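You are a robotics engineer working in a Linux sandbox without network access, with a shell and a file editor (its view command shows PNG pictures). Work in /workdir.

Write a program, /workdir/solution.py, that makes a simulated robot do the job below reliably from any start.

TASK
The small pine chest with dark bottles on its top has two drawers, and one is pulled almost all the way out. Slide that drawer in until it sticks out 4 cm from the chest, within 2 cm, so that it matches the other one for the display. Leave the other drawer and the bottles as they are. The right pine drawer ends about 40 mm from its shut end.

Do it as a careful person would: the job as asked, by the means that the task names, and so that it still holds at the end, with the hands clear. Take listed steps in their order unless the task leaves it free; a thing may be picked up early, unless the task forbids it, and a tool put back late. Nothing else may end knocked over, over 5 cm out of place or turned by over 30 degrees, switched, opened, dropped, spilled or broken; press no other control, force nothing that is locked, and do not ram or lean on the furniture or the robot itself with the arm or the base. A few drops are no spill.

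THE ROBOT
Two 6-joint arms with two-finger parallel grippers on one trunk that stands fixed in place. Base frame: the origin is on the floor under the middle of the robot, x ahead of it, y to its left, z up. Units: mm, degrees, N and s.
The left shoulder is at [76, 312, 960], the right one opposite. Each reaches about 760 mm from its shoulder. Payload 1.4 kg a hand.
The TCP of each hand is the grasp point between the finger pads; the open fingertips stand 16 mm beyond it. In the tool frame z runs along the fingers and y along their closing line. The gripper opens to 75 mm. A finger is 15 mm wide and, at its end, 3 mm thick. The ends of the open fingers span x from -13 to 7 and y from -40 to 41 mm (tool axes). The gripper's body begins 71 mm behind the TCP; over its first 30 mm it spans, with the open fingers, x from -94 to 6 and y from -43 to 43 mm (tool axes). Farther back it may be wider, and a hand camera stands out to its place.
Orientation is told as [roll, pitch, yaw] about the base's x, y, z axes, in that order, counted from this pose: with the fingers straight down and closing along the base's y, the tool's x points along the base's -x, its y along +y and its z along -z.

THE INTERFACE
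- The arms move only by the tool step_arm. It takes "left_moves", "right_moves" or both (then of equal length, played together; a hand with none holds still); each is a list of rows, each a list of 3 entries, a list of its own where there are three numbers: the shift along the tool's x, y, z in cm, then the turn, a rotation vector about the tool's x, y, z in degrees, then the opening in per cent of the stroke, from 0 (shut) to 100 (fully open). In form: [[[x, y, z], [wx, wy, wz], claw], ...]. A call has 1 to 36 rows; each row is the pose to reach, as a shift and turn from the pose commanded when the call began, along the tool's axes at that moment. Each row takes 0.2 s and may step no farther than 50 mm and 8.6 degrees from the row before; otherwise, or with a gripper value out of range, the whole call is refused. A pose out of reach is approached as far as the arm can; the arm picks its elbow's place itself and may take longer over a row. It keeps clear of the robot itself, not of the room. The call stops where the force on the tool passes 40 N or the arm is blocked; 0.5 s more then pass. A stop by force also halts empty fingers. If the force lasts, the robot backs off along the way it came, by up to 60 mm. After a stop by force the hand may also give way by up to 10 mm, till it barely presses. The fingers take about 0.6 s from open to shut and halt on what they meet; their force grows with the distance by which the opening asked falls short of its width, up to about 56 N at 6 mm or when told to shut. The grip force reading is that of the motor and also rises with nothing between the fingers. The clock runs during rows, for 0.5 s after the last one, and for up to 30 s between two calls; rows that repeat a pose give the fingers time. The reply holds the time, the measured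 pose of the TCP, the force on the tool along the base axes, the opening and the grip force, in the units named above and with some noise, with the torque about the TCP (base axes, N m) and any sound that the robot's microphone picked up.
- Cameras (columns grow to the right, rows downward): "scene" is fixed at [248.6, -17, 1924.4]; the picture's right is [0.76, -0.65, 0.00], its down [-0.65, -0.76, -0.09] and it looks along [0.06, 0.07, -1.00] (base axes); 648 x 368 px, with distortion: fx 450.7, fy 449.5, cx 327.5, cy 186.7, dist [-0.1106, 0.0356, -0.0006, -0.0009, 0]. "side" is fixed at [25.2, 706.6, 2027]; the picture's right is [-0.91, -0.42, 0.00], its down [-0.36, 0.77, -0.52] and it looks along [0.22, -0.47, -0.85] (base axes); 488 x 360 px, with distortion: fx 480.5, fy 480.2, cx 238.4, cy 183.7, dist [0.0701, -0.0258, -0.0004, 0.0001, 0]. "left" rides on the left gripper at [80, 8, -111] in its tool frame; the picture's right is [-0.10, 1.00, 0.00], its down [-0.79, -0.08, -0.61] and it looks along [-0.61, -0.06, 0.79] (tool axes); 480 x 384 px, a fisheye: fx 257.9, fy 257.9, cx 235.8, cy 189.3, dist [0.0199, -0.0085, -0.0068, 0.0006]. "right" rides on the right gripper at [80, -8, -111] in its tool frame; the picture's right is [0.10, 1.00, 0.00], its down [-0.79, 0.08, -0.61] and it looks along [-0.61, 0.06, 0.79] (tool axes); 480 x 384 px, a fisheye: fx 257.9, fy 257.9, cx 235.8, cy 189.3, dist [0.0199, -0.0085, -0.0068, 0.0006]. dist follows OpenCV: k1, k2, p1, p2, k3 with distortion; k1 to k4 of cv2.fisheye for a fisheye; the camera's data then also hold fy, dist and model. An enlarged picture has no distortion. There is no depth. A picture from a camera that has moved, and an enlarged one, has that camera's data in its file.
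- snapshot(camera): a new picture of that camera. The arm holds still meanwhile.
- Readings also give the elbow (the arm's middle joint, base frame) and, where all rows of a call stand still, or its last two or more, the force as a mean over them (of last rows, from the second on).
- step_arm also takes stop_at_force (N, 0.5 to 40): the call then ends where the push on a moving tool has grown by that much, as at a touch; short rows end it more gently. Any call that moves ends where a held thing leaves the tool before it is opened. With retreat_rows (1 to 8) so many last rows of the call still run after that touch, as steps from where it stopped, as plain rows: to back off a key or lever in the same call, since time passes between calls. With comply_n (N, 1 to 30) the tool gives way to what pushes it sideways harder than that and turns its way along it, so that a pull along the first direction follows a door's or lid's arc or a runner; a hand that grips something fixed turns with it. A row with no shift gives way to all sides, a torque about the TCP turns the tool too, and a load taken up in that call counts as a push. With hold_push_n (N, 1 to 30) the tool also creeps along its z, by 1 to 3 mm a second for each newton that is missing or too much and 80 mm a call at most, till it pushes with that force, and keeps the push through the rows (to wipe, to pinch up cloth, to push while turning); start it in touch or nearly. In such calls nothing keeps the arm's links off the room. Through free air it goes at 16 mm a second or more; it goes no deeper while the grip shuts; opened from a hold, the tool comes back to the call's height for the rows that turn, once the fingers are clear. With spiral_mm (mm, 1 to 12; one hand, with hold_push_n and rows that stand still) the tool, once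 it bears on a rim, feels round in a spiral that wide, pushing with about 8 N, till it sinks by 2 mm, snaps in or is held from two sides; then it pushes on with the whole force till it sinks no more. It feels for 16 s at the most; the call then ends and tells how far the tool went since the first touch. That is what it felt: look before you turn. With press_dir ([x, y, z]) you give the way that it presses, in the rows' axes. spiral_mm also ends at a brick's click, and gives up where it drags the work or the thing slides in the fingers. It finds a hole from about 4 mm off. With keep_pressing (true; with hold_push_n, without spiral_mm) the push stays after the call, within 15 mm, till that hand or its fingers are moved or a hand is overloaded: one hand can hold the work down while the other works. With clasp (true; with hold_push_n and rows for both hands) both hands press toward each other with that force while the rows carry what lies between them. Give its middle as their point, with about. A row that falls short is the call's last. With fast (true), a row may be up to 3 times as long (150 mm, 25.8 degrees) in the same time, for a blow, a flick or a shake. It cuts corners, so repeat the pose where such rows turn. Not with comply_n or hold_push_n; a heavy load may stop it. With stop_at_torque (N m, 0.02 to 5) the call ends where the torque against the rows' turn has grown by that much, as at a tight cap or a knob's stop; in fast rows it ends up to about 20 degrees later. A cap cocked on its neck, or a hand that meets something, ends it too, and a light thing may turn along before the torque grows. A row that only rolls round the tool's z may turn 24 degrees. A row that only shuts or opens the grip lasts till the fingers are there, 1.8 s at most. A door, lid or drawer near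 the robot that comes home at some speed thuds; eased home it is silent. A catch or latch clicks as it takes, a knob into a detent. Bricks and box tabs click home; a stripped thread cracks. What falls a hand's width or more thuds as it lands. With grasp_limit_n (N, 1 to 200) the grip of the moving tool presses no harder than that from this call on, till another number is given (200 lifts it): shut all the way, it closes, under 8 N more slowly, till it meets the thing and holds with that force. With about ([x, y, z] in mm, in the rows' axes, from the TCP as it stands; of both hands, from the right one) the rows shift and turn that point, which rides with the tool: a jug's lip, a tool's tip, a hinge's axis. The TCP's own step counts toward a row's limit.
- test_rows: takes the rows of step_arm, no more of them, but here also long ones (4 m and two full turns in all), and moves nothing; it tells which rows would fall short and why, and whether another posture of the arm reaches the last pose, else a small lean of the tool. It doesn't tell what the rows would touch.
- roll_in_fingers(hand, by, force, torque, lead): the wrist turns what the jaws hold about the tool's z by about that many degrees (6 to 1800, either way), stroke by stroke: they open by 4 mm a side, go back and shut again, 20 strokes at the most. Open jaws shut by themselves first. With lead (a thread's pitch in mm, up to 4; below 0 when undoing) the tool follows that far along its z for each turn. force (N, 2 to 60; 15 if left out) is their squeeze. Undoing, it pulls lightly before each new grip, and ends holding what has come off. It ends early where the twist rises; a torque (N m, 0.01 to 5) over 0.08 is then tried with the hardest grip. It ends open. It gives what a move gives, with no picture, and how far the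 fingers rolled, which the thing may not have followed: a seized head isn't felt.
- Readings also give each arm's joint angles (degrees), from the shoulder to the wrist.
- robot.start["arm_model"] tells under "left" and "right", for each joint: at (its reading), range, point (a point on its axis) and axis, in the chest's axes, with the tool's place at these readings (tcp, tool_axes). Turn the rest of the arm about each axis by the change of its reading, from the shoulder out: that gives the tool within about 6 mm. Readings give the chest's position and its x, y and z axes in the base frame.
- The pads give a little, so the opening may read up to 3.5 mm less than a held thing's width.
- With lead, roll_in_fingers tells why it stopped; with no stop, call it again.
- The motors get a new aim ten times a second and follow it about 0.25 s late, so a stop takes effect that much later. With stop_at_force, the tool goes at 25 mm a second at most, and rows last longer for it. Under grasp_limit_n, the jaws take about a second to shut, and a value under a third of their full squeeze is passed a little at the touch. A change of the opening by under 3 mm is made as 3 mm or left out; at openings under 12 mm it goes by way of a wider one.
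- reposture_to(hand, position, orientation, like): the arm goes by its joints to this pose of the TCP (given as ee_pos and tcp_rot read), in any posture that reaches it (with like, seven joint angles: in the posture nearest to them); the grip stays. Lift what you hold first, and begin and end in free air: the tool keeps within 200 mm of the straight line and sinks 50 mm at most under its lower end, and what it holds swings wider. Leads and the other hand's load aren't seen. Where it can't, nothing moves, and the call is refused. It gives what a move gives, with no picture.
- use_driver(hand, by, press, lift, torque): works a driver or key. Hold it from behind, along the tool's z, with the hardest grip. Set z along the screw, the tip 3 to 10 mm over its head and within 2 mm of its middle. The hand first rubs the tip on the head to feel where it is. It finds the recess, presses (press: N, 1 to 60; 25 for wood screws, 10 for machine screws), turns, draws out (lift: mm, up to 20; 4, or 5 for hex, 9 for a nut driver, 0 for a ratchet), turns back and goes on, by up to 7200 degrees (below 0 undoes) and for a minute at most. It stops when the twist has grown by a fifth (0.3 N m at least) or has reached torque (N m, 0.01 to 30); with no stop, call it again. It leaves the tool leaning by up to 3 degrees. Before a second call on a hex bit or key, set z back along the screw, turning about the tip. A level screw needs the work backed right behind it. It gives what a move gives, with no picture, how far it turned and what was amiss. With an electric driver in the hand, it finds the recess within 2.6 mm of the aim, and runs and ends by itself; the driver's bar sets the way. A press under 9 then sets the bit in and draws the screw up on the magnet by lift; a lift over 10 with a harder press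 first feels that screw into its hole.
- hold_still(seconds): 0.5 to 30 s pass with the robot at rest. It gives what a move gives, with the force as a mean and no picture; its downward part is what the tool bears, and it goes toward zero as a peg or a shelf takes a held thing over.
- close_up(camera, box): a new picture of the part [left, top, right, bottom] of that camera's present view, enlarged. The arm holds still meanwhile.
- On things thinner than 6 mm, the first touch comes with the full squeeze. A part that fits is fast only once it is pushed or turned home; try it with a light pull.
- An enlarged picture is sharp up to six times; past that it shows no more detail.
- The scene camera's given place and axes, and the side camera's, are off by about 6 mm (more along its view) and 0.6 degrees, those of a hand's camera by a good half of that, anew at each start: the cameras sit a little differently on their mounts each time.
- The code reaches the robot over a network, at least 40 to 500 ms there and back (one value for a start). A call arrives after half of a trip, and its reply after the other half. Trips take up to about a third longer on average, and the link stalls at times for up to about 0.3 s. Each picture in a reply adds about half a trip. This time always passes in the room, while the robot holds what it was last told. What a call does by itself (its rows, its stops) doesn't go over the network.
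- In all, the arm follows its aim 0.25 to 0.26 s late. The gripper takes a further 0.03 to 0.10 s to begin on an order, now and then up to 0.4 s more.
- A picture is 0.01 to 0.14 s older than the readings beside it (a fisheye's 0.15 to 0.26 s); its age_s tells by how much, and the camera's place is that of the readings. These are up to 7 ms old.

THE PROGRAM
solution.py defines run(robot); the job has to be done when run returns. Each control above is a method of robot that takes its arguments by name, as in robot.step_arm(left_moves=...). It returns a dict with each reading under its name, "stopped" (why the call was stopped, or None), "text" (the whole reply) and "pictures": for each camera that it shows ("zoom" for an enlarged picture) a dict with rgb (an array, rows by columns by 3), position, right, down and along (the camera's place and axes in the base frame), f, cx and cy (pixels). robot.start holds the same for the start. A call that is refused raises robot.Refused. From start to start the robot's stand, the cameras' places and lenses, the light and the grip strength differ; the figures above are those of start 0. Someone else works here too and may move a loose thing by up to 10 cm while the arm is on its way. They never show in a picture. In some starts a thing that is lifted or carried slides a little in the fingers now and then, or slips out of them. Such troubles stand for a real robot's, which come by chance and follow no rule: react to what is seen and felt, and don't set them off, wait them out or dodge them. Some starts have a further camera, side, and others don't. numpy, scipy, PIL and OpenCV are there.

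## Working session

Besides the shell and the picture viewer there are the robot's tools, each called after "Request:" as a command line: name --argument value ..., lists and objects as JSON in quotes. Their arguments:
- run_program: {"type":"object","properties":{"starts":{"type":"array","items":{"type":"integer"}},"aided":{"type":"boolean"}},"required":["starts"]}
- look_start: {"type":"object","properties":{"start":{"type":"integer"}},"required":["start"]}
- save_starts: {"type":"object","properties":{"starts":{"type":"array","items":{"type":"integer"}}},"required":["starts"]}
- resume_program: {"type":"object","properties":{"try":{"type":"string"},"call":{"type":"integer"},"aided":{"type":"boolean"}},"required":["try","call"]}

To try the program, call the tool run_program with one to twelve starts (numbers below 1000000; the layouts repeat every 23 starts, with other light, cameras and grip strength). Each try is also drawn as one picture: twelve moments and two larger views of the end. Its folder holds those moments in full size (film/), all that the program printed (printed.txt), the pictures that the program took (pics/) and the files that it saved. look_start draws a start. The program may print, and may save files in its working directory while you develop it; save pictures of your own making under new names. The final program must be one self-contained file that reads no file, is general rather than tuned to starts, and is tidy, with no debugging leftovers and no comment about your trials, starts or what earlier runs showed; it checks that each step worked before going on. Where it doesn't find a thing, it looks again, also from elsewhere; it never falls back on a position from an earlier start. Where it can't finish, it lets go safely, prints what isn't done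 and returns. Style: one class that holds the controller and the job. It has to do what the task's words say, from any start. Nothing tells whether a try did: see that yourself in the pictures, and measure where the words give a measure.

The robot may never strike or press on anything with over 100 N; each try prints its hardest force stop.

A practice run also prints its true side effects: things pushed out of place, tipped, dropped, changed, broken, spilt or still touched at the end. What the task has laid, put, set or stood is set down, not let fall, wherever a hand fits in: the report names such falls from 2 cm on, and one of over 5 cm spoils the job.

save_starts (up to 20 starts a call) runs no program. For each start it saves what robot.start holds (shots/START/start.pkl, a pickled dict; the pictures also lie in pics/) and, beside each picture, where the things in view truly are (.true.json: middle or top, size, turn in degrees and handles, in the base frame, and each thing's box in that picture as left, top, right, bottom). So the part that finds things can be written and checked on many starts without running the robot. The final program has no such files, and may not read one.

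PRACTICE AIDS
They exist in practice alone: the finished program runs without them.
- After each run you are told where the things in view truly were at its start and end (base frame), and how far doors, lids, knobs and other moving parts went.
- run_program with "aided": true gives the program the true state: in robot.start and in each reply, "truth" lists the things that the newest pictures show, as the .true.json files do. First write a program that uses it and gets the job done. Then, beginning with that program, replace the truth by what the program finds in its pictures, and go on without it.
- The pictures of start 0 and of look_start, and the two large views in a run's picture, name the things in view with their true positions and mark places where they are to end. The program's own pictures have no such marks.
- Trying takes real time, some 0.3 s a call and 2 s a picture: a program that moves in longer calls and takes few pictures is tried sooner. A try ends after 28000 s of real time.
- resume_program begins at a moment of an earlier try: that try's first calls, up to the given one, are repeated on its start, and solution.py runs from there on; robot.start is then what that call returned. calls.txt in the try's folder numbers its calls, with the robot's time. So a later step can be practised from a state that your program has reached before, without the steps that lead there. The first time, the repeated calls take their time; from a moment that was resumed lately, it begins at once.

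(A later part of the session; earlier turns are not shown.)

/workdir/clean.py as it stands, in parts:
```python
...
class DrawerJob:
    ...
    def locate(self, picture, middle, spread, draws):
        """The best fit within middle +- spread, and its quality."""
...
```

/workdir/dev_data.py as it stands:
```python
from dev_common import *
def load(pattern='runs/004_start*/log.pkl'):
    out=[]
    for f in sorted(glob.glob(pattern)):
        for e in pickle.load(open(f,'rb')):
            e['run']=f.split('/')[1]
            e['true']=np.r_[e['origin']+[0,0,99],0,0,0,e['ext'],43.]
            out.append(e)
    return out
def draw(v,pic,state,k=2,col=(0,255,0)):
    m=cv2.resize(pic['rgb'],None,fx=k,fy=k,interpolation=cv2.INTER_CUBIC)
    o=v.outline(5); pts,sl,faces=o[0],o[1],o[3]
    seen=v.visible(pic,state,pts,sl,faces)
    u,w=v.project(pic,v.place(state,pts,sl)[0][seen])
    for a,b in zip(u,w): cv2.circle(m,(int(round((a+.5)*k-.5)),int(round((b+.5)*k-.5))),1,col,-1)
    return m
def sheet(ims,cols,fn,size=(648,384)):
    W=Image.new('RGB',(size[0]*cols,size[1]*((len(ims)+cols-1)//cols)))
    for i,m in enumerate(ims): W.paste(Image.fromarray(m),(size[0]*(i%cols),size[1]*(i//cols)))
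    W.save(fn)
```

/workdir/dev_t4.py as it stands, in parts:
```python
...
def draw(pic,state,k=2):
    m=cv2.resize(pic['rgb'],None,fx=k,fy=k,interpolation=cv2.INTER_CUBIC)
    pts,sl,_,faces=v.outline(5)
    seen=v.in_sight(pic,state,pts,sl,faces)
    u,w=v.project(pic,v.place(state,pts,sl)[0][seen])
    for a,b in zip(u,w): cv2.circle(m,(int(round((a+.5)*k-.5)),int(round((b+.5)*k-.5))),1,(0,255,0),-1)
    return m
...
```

Request:
run_program --starts '[5,6,7,10]' --aided true

```text
start 5: the program ran to its end; ended at 59 s after 24 calls; force stops 0; side effects: none; picture: runs/006_start5/film.png
truly, at the start (base frame, mm): right pine drawer middle [514.0, -13.0, 927.0], slid to 90.0 (shut 0.0, open 100.0); kitchen scale tare button middle [324.0, -290.0, 899.0], slid to -0.0 (shut 0.0, open 2.0); kitchen scale middle [410.0, -235.0, 889.0], turned -90.0 degrees; wooden card holder middle [559.0, -38.0, 1005.0], turned -72.0 degrees; handwritten sign card middle [559.0, -38.0, 1028.0], turned -72.0 degrees; dropper bottle middle [618.0, -61.0, 1030.0], turned -85.0 degrees; wooden card holder middle [557.0, 148.0, 997.0], turned -88.0 degrees; handwritten sign card middle [560.0, 148.0, 1014.0], turned -88.0 degrees
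truly, at the end (base frame, mm): right pine drawer middle [561.0, -13.0, 927.0], slid to 43.5 (shut 0.0, open 100.0); kitchen scale middle [410.0, -235.0, 889.0], turned -90.0 degrees; kitchen scale tare button middle [324.0, -290.0, 899.0], slid to -0.0 (shut 0.0, open 2.0); handwritten sign card middle [559.0, -38.0, 1028.0], turned -72.0 degrees; wooden card holder middle [559.0, -38.0, 1005.0], turned -72.0 degrees; dropper cap middle [600.0, -29.0, 1051.0], turned -141.0 degrees; dropper bottle middle [600.0, -29.0, 1030.0], turned -141.0 degrees; dropper cap middle [618.0, -61.0, 1051.0], turned -85.0 degrees; dropper bottle middle [618.0, -61.0, 1030.0], turned -85.0 degrees; mist cap middle [616.0, 20.0, 1075.0], turned -78.0 degrees; dropper cap middle [653.0, -51.0, 1051.0], turned -142.0 degrees; mist bottle middle [616.0, 20.0, 1030.0], turned -78.0 degrees; dropper bottle middle [653.0, -51.0, 1030.0], turned -142.0 degrees; dropper cap middle [643.0, -16.0, 1051.0], turned -146.0 degrees; dropper bottle middle [643.0, -16.0, 1030.0], turned -146.0 degrees; dropper cap middle [598.0, 70.0, 1062.0], turned -87.0 degrees
truly, parts that move: right pine drawer slides from 0 (shut) to 100 (open) mm: 90 at the start, 43.5 to 90 on the way, 43.5 at the end; kitchen scale tare button slides from 0 (shut) to 2 (open) mm: -0 at the start, -0 to -0 on the way, -0 at the end; left pine drawer slides from 0 (shut) to 100 (open) mm: 43 at the start, 43 to 43 on the way, 43 at the end
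-0.   90.1  43.1] 0.74 true 90.0
  fit zoom [  59.  618. 1645.] [546.2  53.7 968.3  -0.6  -0.7  -0.8  90.8  44.3] 0.59 true 90.0
  move right [ 378.5 -408.9 1010. ] 10 0 -> [377.8, -408.5, 1004.6] [-0.3, -0.7, -1.9] j4 75.7 60.1 
  move right [ 336.5 -175.  1056.5] 32 25 -> [335.7, -175.8, 1056.5] [3.1, 0.1, 2.5] j4 59.5 60.1 
The drawer sticks out 90 mm.
  move right [ 384.5   -8.1 1056.5] 37 0 -> [384.4, -8.9, 1058.1] [-2.8, -5.3, -3.9] j4 67.5 60.1 
  fit hand [ 254.  -17. 1098.] [546.9  61.3 978.9  -1.3  -1.6   1.7  89.5  42.5] 0.8 true 90.0
  move right [395.1 -14.6 937.7] 50 0 -> [395.1, -14.1, 939.0] [1.5, 1.0, 1.5] j4 21.9 60.1 
  move right [473.1 -14.6 937.7] 50 0 -> [467.8, -14.8, 937.6] [-4.1, -2.7, -0.7] j4 20.2 60.1 
  move right [478.5 -14.6 937.7] 50 0 -> [473.6, -13.9, 938.4] [-4.8, -2.2, -0.4] j4 20.3 60.1 
  move right [395.1 -14.6 937.7] 50 0 -> [397.7, -12.3, 935.5] [2.6, 3.1, 0.0] j4 20.5 60.1 
  move right [ 384.5   -8.1 1056.5] 50 0 -> [384.6, -8.2, 1053.2] [-0.4, -2.6, -1.9] j4 48.6 60.1 
  move right [ 336.5 -175.  1056.5] 32 25 -> [338.9, -173.1, 1057.3] [1.3, 1.7, 1.9] j4 58.5 60.1 
  fit zoom [ 263.  -12. 1930.] [551.1  54.9 958.3  -0.6  -0.6  -0.1  56.4  43.1] 0.77 true 56.8
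  fit zoom [  59.  618. 1645.] [544.3  56.2 971.   -0.3  -0.8  -0.5  57.4  44.3] 0.66 true 56.8
  leads {'hand': np.float64(15.133441191392855)}
The drawer sticks out 56 mm.
  move right [ 417.5   -7.8 1058.3] 37 0 -> [417.2, -9.5, 1060.7] [-3.8, -5.2, -4.9] j4 68.7 60.1 
  fit hand [ 286.  -17. 1100.] [545.9  60.4 978.7  -1.4  -2.4   1.4  56.6  42.8] 0.83 true 56.8
  move right [425.4 -13.7 936.9] 50 0 -> [425.5, -13.4, 934.8] [2.2, 2.1, 0.2] j4 20.0 60.1 
  move right [486.6 -13.8 936.9] 50 0 -> [481.6, -13.5, 937.5] [-4.9, -2.8, -0.6] j4 19.8 60.1 
  move right [491.7 -13.9 936.9] 50 0 -> [486.8, -13.7, 937.7] [-5.2, -2.9, -0.3] j4 19.9 60.1 
  move right [425.4 -13.7 936.9] 50 0 -> [428.5, -12.8, 934.0] [2.7, 3.2, 0.6] j4 19.7 60.1 
  move right [ 417.5   -7.8 1058.3] 50 0 -> [418.0, -8.1, 1056.9] [-0.3, -3.6, -2.4] j4 47.8 60.1 
  move right [ 335.6 -174.6 1058.3] 32 25 -> [339.8, -172.6, 1059.9] [3.1, 1.6, 2.0] j4 59.1 60.1 
  fit zoom [ 263.  -12. 1930.] [550.8  54.9 958.6  -0.7  -0.6  -0.1  42.9  42.7] 0.81 true 43.5
  fit zoom [  59.  618. 1645.] [544.2  56.5 971.1  -0.3  -0.7  -0.2  44.4  43.8] 0.69 true 43.5
  leads {'hand': np.float64(12.177353996120203)}
The drawer sticks out 43 mm.
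Done: the right drawer sticks out 43 mm, the left one 43 mm.

start 6: the program ran to its end; ended at 57 s after 24 calls; force stops 0; side effects: none; picture: runs/006_start6/film.png
truly, at the start (base frame, mm): right pine drawer middle [514.0, 37.0, 927.0], slid to 90.0 (shut 0.0, open 100.0); kitchen scale tare button middle [324.0, -240.0, 899.0], slid to -0.0 (shut 0.0, open 2.0); kitchen scale middle [410.0, -185.0, 889.0], turned -90.0 degrees; wooden card holder middle [557.0, 198.0, 997.0], turned -88.0 degrees; handwritten sign card middle [560.0, 198.0, 1014.0], turned -88.0 degrees; dropper bottle middle [613.0, 232.0, 1030.0], turned -85.0 degrees; left pine drawer middle [561.0, 183.0, 927.0], slid to 43.0 (shut 0.0, open 100.0); dropper cap middle [613.0, 232.0, 1051.0], turned -85.0 degrees
truly, at the end (base frame, mm): right pine drawer middle [560.0, 37.0, 927.0], slid to 43.8 (shut 0.0, open 100.0); kitchen scale middle [410.0, -185.0, 889.0], turned -90.0 degrees; kitchen scale tare button middle [324.0, -240.0, 899.0], slid to -0.0 (shut 0.0, open 2.0); handwritten sign card middle [559.0, 12.0, 1028.0], turned -72.0 degrees; wooden card holder middle [559.0, 12.0, 1005.0], turned -72.0 degrees; dropper cap middle [600.0, 21.0, 1051.0], turned -141.0 degrees; dropper cap middle [618.0, -11.0, 1051.0], turned -85.0 degrees; dropper bottle middle [600.0, 21.0, 1030.0], turned -141.0 degrees; dropper bottle middle [618.0, -11.0, 1030.0], turned -85.0 degrees; mist cap middle [616.0, 70.0, 1075.0], turned -78.0 degrees; dropper cap middle [653.0, -1.0, 1051.0], turned -142.0 degrees; mist bottle middle [616.0, 70.0, 1030.0], turned -78.0 degrees; dropper bottle middle [653.0, -1.0, 1030.0], turned -142.0 degrees; dropper cap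 middle [643.0, 34.0, 1051.0], turned -146.0 degrees; dropper bottle middle [643.0, 34.0, 1030.0], turned -146.0 degrees; dropper cap middle [598.0, 120.0, 1062.0], turned -87.0 degrees
truly, parts that move: right pine drawer slides from 0 (shut) to 100 (open) mm: 90 at the start, 43.8 to 90 on the way, 43.8 at the end; kitchen scale tare button slides from 0 (shut) to 2 (open) mm: -0 at the start, -0 to -0 on the way, -0 at the end; left pine drawer slides from 0 (shut) to 100 (open) mm: 43 at the start, 43 to 43 on the way, 43 at the end
-0.4   0.3  89.9  42.6] 0.79 true 90.0
  fit zoom [  91. -580. 1649.] [549.8 120.  964.9   0.3  -0.6   0.1  90.6  44.1] 0.77 true 90.0
  move right [ 377.8 -406.3 1010. ] 10 0 -> [377.4, -405.8, 1004.4] [0.7, 1.1, -1.9] j4 75.2 60.0 
  move right [ 328.7 -121.9 1067.8] 32 25 -> [327.2, -124.6, 1066.5] [-3.8, -2.4, -4.9] j4 61.7 60.0 
The drawer sticks out 90 mm.
  move right [ 375.9   45.3 1067.8] 37 0 -> [375.8, 43.4, 1068.8] [-3.6, -6.1, -4.4] j4 80.0 60.0 
  fit hand [ 245.   34. 1108.] [543.8 109.4 965.4  -1.6   1.    3.   89.5  43. ] 0.78 true 90.0
  move right [397.3  30.5 932.1] 50 0 -> [397.5, 31.6, 930.7] [0.7, 2.1, 0.6] j4 25.1 60.0 
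  move right [475.1  30.9 932.1] 50 0 -> [470.9, 31.6, 933.4] [-4.8, -3.1, -0.5] j4 24.9 60.0 
  move right [479.4  30.9 932.1] 50 0 -> [476.3, 32.1, 934.6] [-4.2, -4.3, -1.2] j4 25.1 60.0 
  move right [397.3  30.5 932.1] 50 0 -> [400.5, 32.2, 928.8] [2.8, 3.8, -0.6] j4 24.5 60.0 
  move right [ 375.9   45.3 1067.8] 50 0 -> [375.6, 43.9, 1069.4] [0.4, -0.2, -0.5] j4 59.0 60.0 
  move right [ 328.7 -121.9 1067.8] 32 25 -> [331.0, -118.9, 1069.2] [1.3, 2.7, 1.3] j4 61.0 60.0 
  fit zoom [ 183.   53. 1920.] [542.3 109.2 968.   -0.2  -0.4   0.4  55.5  42.3] 0.84 true 55.8
  fit zoom [  91. -580. 1649.] [546.4 114.2 970.1  -0.4  -0.2  -0.5  55.2  44. ] 0.44 true 55.8
  leads {'hand': np.float64(15.380579907920406)}
The drawer sticks out 56 mm.
  move right [ 410.2   45.3 1068. ] 37 0 -> [410.5, 43.0, 1073.5] [-0.9, -3.2, -1.2] j4 88.4 60.0 
  fit hand [ 279.   33. 1113.] [542.3 105.8 965.   -1.7   0.4   2.8  55.9  42.3] 0.85 true 55.8
  move right [428.2  29.6 929.8] 50 0 -> [427.9, 29.9, 926.8] [3.6, 3.7, 0.6] j4 23.9 60.0 
  move right [488.6  30.  929.8] 50 0 -> [484.8, 30.1, 932.0] [-4.7, -4.3, -1.0] j4 24.5 60.0 
  move right [492.2  30.  929.8] 50 0 -> [488.2, 30.6, 932.4] [-4.6, -3.2, -0.8] j4 24.8 60.0 
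  move right [428.2  29.6 929.8] 50 0 -> [429.7, 30.5, 924.1] [3.2, 4.3, 0.0] j4 23.5 60.0 
  move right [ 410.2   45.3 1068. ] 50 0 -> [410.9, 43.3, 1070.4] [-2.9, -6.3, -3.4] j4 57.8 60.0 
  move right [ 328.8 -122.2 1068. ] 32 25 -> [329.9, -120.2, 1066.7] [1.2, 2.8, 0.5] j4 60.8 60.0 
  fit zoom [ 183.   53. 1920.] [542.2 109.1 968.1  -0.2  -0.4   0.4  43.5  42.2] 0.86 true 43.8
  fit zoom [  91. -580. 1649.] [549.2 118.  966.   -0.   -0.8  -0.4  43.9  43.5] 0.61 true 43.8
  leads {'hand': np.float64(11.988074686049002)}
The drawer sticks out 44 mm.
Done: the right drawer sticks out 44 mm, the left one 42 mm.

start 7: the program ran to its end; ended at 57 s after 24 calls; force stops 0; side effects: none; picture: runs/006_start7/film.png
truly, at the start (base frame, mm): right pine drawer middle [564.0, -13.0, 927.0], slid to 90.0 (shut 0.0, open 100.0); kitchen scale tare button middle [374.0, -290.0, 899.0], slid to -0.0 (shut 0.0, open 2.0); kitchen scale middle [460.0, -235.0, 889.0], turned -90.0 degrees; left pine drawer middle [611.0, 133.0, 927.0], slid to 43.0 (shut 0.0, open 100.0); wooden card holder middle [607.0, 148.0, 997.0], turned -88.0 degrees; handwritten sign card middle [610.0, 148.0, 1014.0], turned -88.0 degrees; dropper bottle middle [663.0, 182.0, 1030.0], turned -85.0 degrees; copal resin lump middle [719.0, 332.0, 907.0], turned -44.0 degrees; dropper bottle middle [666.0, 145.0, 1030.0], turned -85.0 degrees; dropper cap middle [663.0, 182.0, 1051.0], turned -85.0 degrees; wooden card holder middle [609.0, -38.0, 1005.0], turned -72.0 degrees; copal resin lump middle [724.0, 307.0, 909.0], turned -9.0 degrees; handwritten sign card middle [609.0, -38.0, 1028.0], turned -72.0 degrees; dropper bottle middle [667.0, 108.0, 1030.0],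 turned -90.0 degrees; dropper cap middle [666.0, 145.0, 1051.0], turned -85.0 degrees; dropper bottle middle [703.0, 182.0, 1030.0], turned -161.0 degrees
truly, at the end (base frame, mm): right pine drawer middle [615.0, -13.0, 927.0], slid to 39.5 (shut 0.0, open 100.0); kitchen scale middle [460.0, -235.0, 889.0], turned -90.0 degrees; kitchen scale tare button middle [374.0, -290.0, 899.0], slid to -0.0 (shut 0.0, open 2.0); handwritten sign card middle [609.0, -38.0, 1028.0], turned -72.0 degrees; wooden card holder middle [609.0, -38.0, 1005.0], turned -72.0 degrees; dropper cap middle [650.0, -29.0, 1051.0], turned -141.0 degrees; dropper bottle middle [650.0, -29.0, 1030.0], turned -141.0 degrees; dropper cap middle [668.0, -61.0, 1051.0], turned -85.0 degrees; dropper bottle middle [668.0, -61.0, 1030.0], turned -85.0 degrees; mist cap middle [666.0, 20.0, 1075.0], turned -78.0 degrees; dropper cap middle [703.0, -51.0, 1051.0], turned -142.0 degrees; mist bottle middle [666.0, 20.0, 1030.0], turned -78.0 degrees; dropper bottle middle [703.0, -51.0, 1030.0], turned -142.0 degrees; dropper cap middle [693.0, -16.0, 1051.0], turned -146.0 degrees; dropper bottle middle [693.0, -16.0, 1030.0], turned -146.0 degrees; dropper cap middle [648.0, 70.0, 1062.0], turned -87.0 degrees
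truly, parts that move: right pine drawer slides from 0 (shut) to 100 (open) mm: 90 at the start, 39.5 to 90 on the way, 39.5 at the end; kitchen scale tare button slides from 0 (shut) to 2 (open) mm: -0 at the start, -0 to -0 on the way, -0 at the end; left pine drawer slides from 0 (shut) to 100 (open) mm: 43 at the start, 43 to 43 on the way, 43 at the end
4 62.8 59.9 
The drawer sticks out 90 mm.
  move right [ 437.5    9.5 1074.3] 37 0 -> [436.7, 8.5, 1075.9] [-1.7, -2.6, -2.5] j4 80.6 59.9 
  fit hand [ 306.   -1. 1115.] [597.8  78.3 986.6   0.5  -3.    3.9  89.2  43. ] 0.78 true 90.0
  move right [446.2  -6.5 939.6] 50 0 -> [445.7, -7.3, 936.2] [2.1, 3.5, 1.2] j4 20.9 59.9 
  move right [524.4  -6.  939.6] 50 0 -> [518.9, -5.9, 940.9] [-4.9, -3.4, -1.4] j4 23.1 59.9 
  move right [529.5  -6.  939.6] 50 0 -> [524.7, -4.2, 940.0] [-6.2, -3.8, -0.6] j4 23.6 59.9 
  move right [446.2  -6.5 939.6] 50 0 -> [446.7, -5.4, 934.8] [3.8, 4.4, 0.3] j4 21.2 59.9 
  move right [ 437.5    9.5 1074.3] 50 0 -> [438.6, 7.5, 1076.7] [-3.1, -5.1, -3.2] j4 53.3 59.9 
  move right [ 390.4 -157.9 1074.3] 32 25 -> [393.2, -156.8, 1072.8] [3.0, 1.8, 2.2] j4 61.6 59.9 
  fit zoom [ 347.    6. 1824.] [604.   73.7 974.4   0.3  -0.6   0.4  49.2  42.3] 0.79 true 49.7
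  fit zoom [  14.  804. 1745.] [600.4  58.7 980.   -0.1  -1.5  -0.7  49.5  43.7] 0.64 true 49.7
  leads {'hand': np.float64(22.04115418726534)}
The drawer sticks out 49 mm.
  move right [ 478.2    9.9 1074.4] 37 0 -> [469.5, -7.3, 1075.5] [0.9, 0.0, -1.7] j4 83.7 59.9 ('STOP', None, "and out of reach, approached as far as the arm can: row 8 (row 8: joint 4 at its end (1 is at the shoulder); short by 22.0 mm and 3.0 degrees)\nright joints allow a turn about the tool's z of: [0.0, 0.0]\nchest position: [0.1, 0.1, 959.9]\nchest axes: [[1.0, 0.0, 0.0], [0.0, 1.0, 0.0], [0.0, 0.0, 1.0]]")
  fit hand [ 340.  -24. 1116.] [ 602.2   80.7 1002.9    1.1   -5.7    3.7   49.4   42.4] 0.86 true 49.7
  move right [488.3  -2.6 950.1] 50 0 -> [483.8, -4.5, 943.4] [2.6, 1.7, 1.3] j4 24.9 59.9 
  move right [540.   -2.2 950.1] 50 0 -> [532.2, -4.3, 948.8] [-5.7, -3.7, -0.9] j4 27.6 59.9 
  move right [543.3  -2.2 950.1] 50 0 -> [534.8, -5.3, 949.6] [-6.1, -4.2, -1.6] j4 27.7 59.9 
  move right [488.3  -2.6 950.1] 50 0 -> [482.3, -6.7, 942.5] [4.8, 4.5, 1.1] j4 25.0 59.9 
  move right [ 469.5   -7.3 1075.5] 50 0 -> [465.5, -9.6, 1070.4] [-1.9, -3.2, -3.3] j4 52.3 59.9 
  move right [ 390.6 -157.8 1074.4] 32 25 -> [389.6, -157.5, 1074.5] [3.3, 2.8, 2.6] j4 63.4 59.9 
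  fit zoom [ 347.    6. 1824.] [603.9  73.8 974.5   0.3  -0.6   0.4  39.   42.3] 0.82 true 39.5
  fit zoom [  14.  804. 1745.] [603.8  54.3 975.3  -0.3  -1.4  -0.6  39.8  43.6] 0.67 true 39.5
  leads {'hand': np.float64(23.76260446780427)}
The drawer sticks out 39 mm.
Done: the right drawer sticks out 39 mm, the left one 42 mm.

start 10: the program ran to its end; ended at 59 s after 24 calls; force stops 0; side effects: none; picture: runs/006_start10/film.png
truly, at the start (base frame, mm): right pine drawer middle [564.0, -13.0, 927.0], slid to 90.0 (shut 0.0, open 100.0); kitchen scale tare button middle [374.0, -290.0, 899.0], slid to -0.0 (shut 0.0, open 2.0); kitchen scale middle [460.0, -235.0, 889.0], turned -90.0 degrees; left pine drawer middle [611.0, 133.0, 927.0], slid to 43.0 (shut 0.0, open 100.0); wooden card holder middle [607.0, 148.0, 997.0], turned -88.0 degrees; handwritten sign card middle [610.0, 148.0, 1014.0], turned -88.0 degrees; dropper bottle middle [663.0, 182.0, 1030.0], turned -85.0 degrees; dropper bottle middle [666.0, 145.0, 1030.0], turned -85.0 degrees; dropper cap middle [663.0, 182.0, 1051.0], turned -85.0 degrees; wooden card holder middle [609.0, -38.0, 1005.0], turned -72.0 degrees; handwritten sign card middle [609.0, -38.0, 1028.0], turned -72.0 degrees; dropper cap middle [666.0, 145.0, 1051.0], turned -85.0 degrees; dropper bottle middle [667.0, 108.0, 1030.0], turned -90.0 degrees; dropper bottle middle [703.0, 182.0, 1030.0], turned -161.0 degrees; dropper bottle middle [648.0, 70.0, 1041.0], turned -87.0 degrees; black marble bowl middle [743.0, 321.0, 903.0], turned -90.0 degrees
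truly, at the end (base frame, mm): right pine drawer middle [611.0, -13.0, 927.0], slid to 42.9 (shut 0.0, open 100.0); kitchen scale middle [460.0, -235.0, 889.0], turned -90.0 degrees; kitchen scale tare button middle [374.0, -290.0, 899.0], slid to -0.0 (shut 0.0, open 2.0); handwritten sign card middle [609.0, -38.0, 1028.0], turned -72.0 degrees; wooden card holder middle [609.0, -38.0, 1005.0], turned -72.0 degrees; dropper cap middle [650.0, -29.0, 1051.0], turned -141.0 degrees; dropper bottle middle [650.0, -29.0, 1030.0], turned -141.0 degrees; dropper cap middle [668.0, -61.0, 1051.0], turned -85.0 degrees; dropper bottle middle [668.0, -61.0, 1030.0], turned -85.0 degrees; mist cap middle [666.0, 20.0, 1075.0], turned -78.0 degrees; dropper cap middle [703.0, -51.0, 1051.0], turned -142.0 degrees; mist bottle middle [666.0, 20.0, 1030.0], turned -78.0 degrees; dropper bottle middle [703.0, -51.0, 1030.0], turned -142.0 degrees; dropper cap middle [693.0, -16.0, 1051.0], turned -146.0 degrees; dropper bottle middle [693.0, -16.0, 1030.0], turned -146.0 degrees; left pine drawer middle [611.0, 133.0, 927.0], slid to 43.0 (shut 0.0, open 100.0)
truly, parts that move: right pine drawer slides from 0 (shut) to 100 (open) mm: 90 at the start, 42.9 to 90 on the way, 42.9 at the end; kitchen scale tare button slides from 0 (shut) to 2 (open) mm: -0 at the start, -0 to -0 on the way, -0 at the end; left pine drawer slides from 0 (shut) to 100 (open) mm: 43 at the start, 43 to 43 on the way, 43 at the end
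 -0.6  92.1  43.7] 0.54 true 90.0
  fit zoom [ 167. -621. 1468.] [594.   76.3 979.6   0.7  -0.4   0.7  91.8  46.3] 0.61 true 90.0
  move right [ 304.8 -301.2 1010. ] 10 0 -> [305.5, -300.6, 1005.3] [0.7, -0.2, -1.9] j4 72.8 60.0 
  move right [ 381.9 -156.4 1079.6] 32 26 -> [377.2, -158.7, 1079.0] [-5.4, -2.4, -5.2] j4 63.9 60.0 
The drawer sticks out 92 mm.
  move right [ 426.    11.2 1079.6] 37 1 -> [427.2, 10.5, 1082.4] [4.2, 3.7, 5.1] j4 83.1 60.0 
  fit hand [ 297.    0. 1122.] [596.6  50.1 954.4  -4.3   0.9   2.7  92.   45. ] 0.82 true 90.0
  move right [446.7 -21.4 921.9] 50 1 -> [445.5, -19.2, 922.1] [0.5, 2.2, 1.1] j4 15.6 60.0 
  move right [527.8 -20.4 921.9] 50 1 -> [522.9, -19.8, 922.6] [-6.5, -3.0, -1.5] j4 18.0 60.0 
  move right [531.4 -20.3 921.9] 50 1 -> [526.5, -19.4, 922.8] [-3.9, -2.9, -0.7] j4 18.3 60.0 
  move right [446.7 -21.4 921.9] 50 1 -> [447.8, -22.0, 917.8] [3.3, 2.8, 0.0] j4 15.1 60.0 
  move right [ 426.    11.2 1079.6] 50 1 -> [426.1, 9.5, 1079.8] [-2.1, -4.7, -2.7] j4 54.7 60.0 
  move right [ 381.9 -156.4 1079.6] 32 26 -> [382.8, -156.3, 1076.9] [-1.3, 0.3, -1.8] j4 62.9 60.0 
  fit zoom [ 440.  153. 1812.] [603.5  54.  956.8  -0.6  -0.4  -0.5  56.   43.1] 0.58 true 55.6
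  fit zoom [ 167. -621. 1468.] [594.3  75.3 980.8   0.7  -1.2   0.5  58.    8.1] 0.52 true 55.6
  leads {'hand': np.float64(16.008723216684878)}
The drawer sticks out 56 mm.
  move right [ 469.9   -7.9 1056.8] 37 0 -> [470.7, -9.4, 1056.4] [7.3, 6.4, 5.6] j4 75.3 60.0 
  fit hand [ 340.  -17. 1095.] [594.3  54.1 958.   -3.9   0.    2.5  56.   43.3] 0.85 true 55.6
  move right [479.  -18.  924.2] 50 0 -> [479.8, -17.8, 922.1] [2.5, 1.5, 1.4] j4 17.5 60.0 
  move right [538.1 -18.5 924.2] 50 0 -> [533.8, -17.1, 925.8] [-4.6, -3.7, -0.5] j4 20.6 60.0 
  move right [543.3 -18.5 924.2] 50 0 -> [538.5, -17.3, 925.1] [-6.4, -2.5, -1.0] j4 20.9 60.0 
  move right [479.  -18.  924.2] 50 0 -> [479.7, -17.4, 918.4] [4.4, 3.4, 0.0] j4 17.5 60.0 
  move right [ 469.9   -7.9 1056.8] 50 0 -> [470.3, -9.3, 1059.4] [-2.0, -4.4, -2.2] j4 47.7 60.0 
  move right [ 386.5 -174.2 1056.8] 32 25 -> [389.0, -172.1, 1056.1] [1.1, 1.9, -0.4] j4 57.5 60.0 
  fit zoom [ 440.  153. 1812.] [603.   54.3 960.6  -1.1  -0.5  -0.5  43.   43. ] 0.66 true 42.9
  fit zoom [ 167. -621. 1468.] [596.5  76.8 979.1   0.5  -1.    0.1  45.6  33.9] 0.41 true 42.9
  leads {'hand': np.float64(13.492485825993453)}
The drawer sticks out 43 mm.
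Done: the right drawer sticks out 43 mm, the left one 43 mm.
```

```bash
cd /workdir; cat > dev_t5.py <<'EOF'
from dev_t4 import *
import clean as S
v=S.DrawerJob.__new__(S.DrawerJob); v.random=np.random.default_rng(0)
L=pickle.load(open('runs/006_start10/log.pkl','rb'))
sheet([draw(e['pic'],e['state'],1) for e in L],3,'v/a.png')
for f in sorted(glob.glob(sys.argv[1])):
    for e in pickle.load(open(f,'rb')):
        if e['kind']=='hand':
            m=e['middle'].copy(); m[6]+=v.random.uniform(-20,20)
            st,q=v.locate(e['pic'],m,S.HAND_SPREAD,60000)
            print(f,st,round(float(q),2),e['ext'],round(st[6]-e['ext'],1))
EOF
python3 dev_t5.py 'runs/006*/log.pkl'
```

```text
runs/006_start10/log.pkl [596.7  50.1 954.4  -4.3   1.    2.7  92.1  45. ] 0.82 90.0 2.1
runs/006_start10/log.pkl [594.3  54.3 958.   -3.9   0.    2.6  56.2  43.2] 0.85 55.6 0.6
runs/006_start5/log.pkl [545.8  61.2 979.2  -1.3  -1.9   1.6  88.3  42. ] 0.8 90.0 -1.7
runs/006_start5/log.pkl [546.   60.5 978.7  -1.4  -2.3   1.5  56.7  42.9] 0.83 56.8 -0.1
runs/006_start6/log.pkl [542.5 109.1 965.7  -1.7   0.8   2.8  88.   42.5] 0.78 90.0 -2.0
runs/006_start6/log.pkl [542.3 105.9 965.   -1.8   0.4   2.8  56.   42.3] 0.85 55.8 0.2
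runs/006_start7/log.pkl [598.2  78.5 986.5   0.5  -2.9   3.9  89.5  43.1] 0.78 90.0 -0.5
runs/006_start7/log.pkl [ 602.9   80.8 1002.7    1.2   -5.6    3.9   50.    42.6] 0.86 49.7 0.3
```

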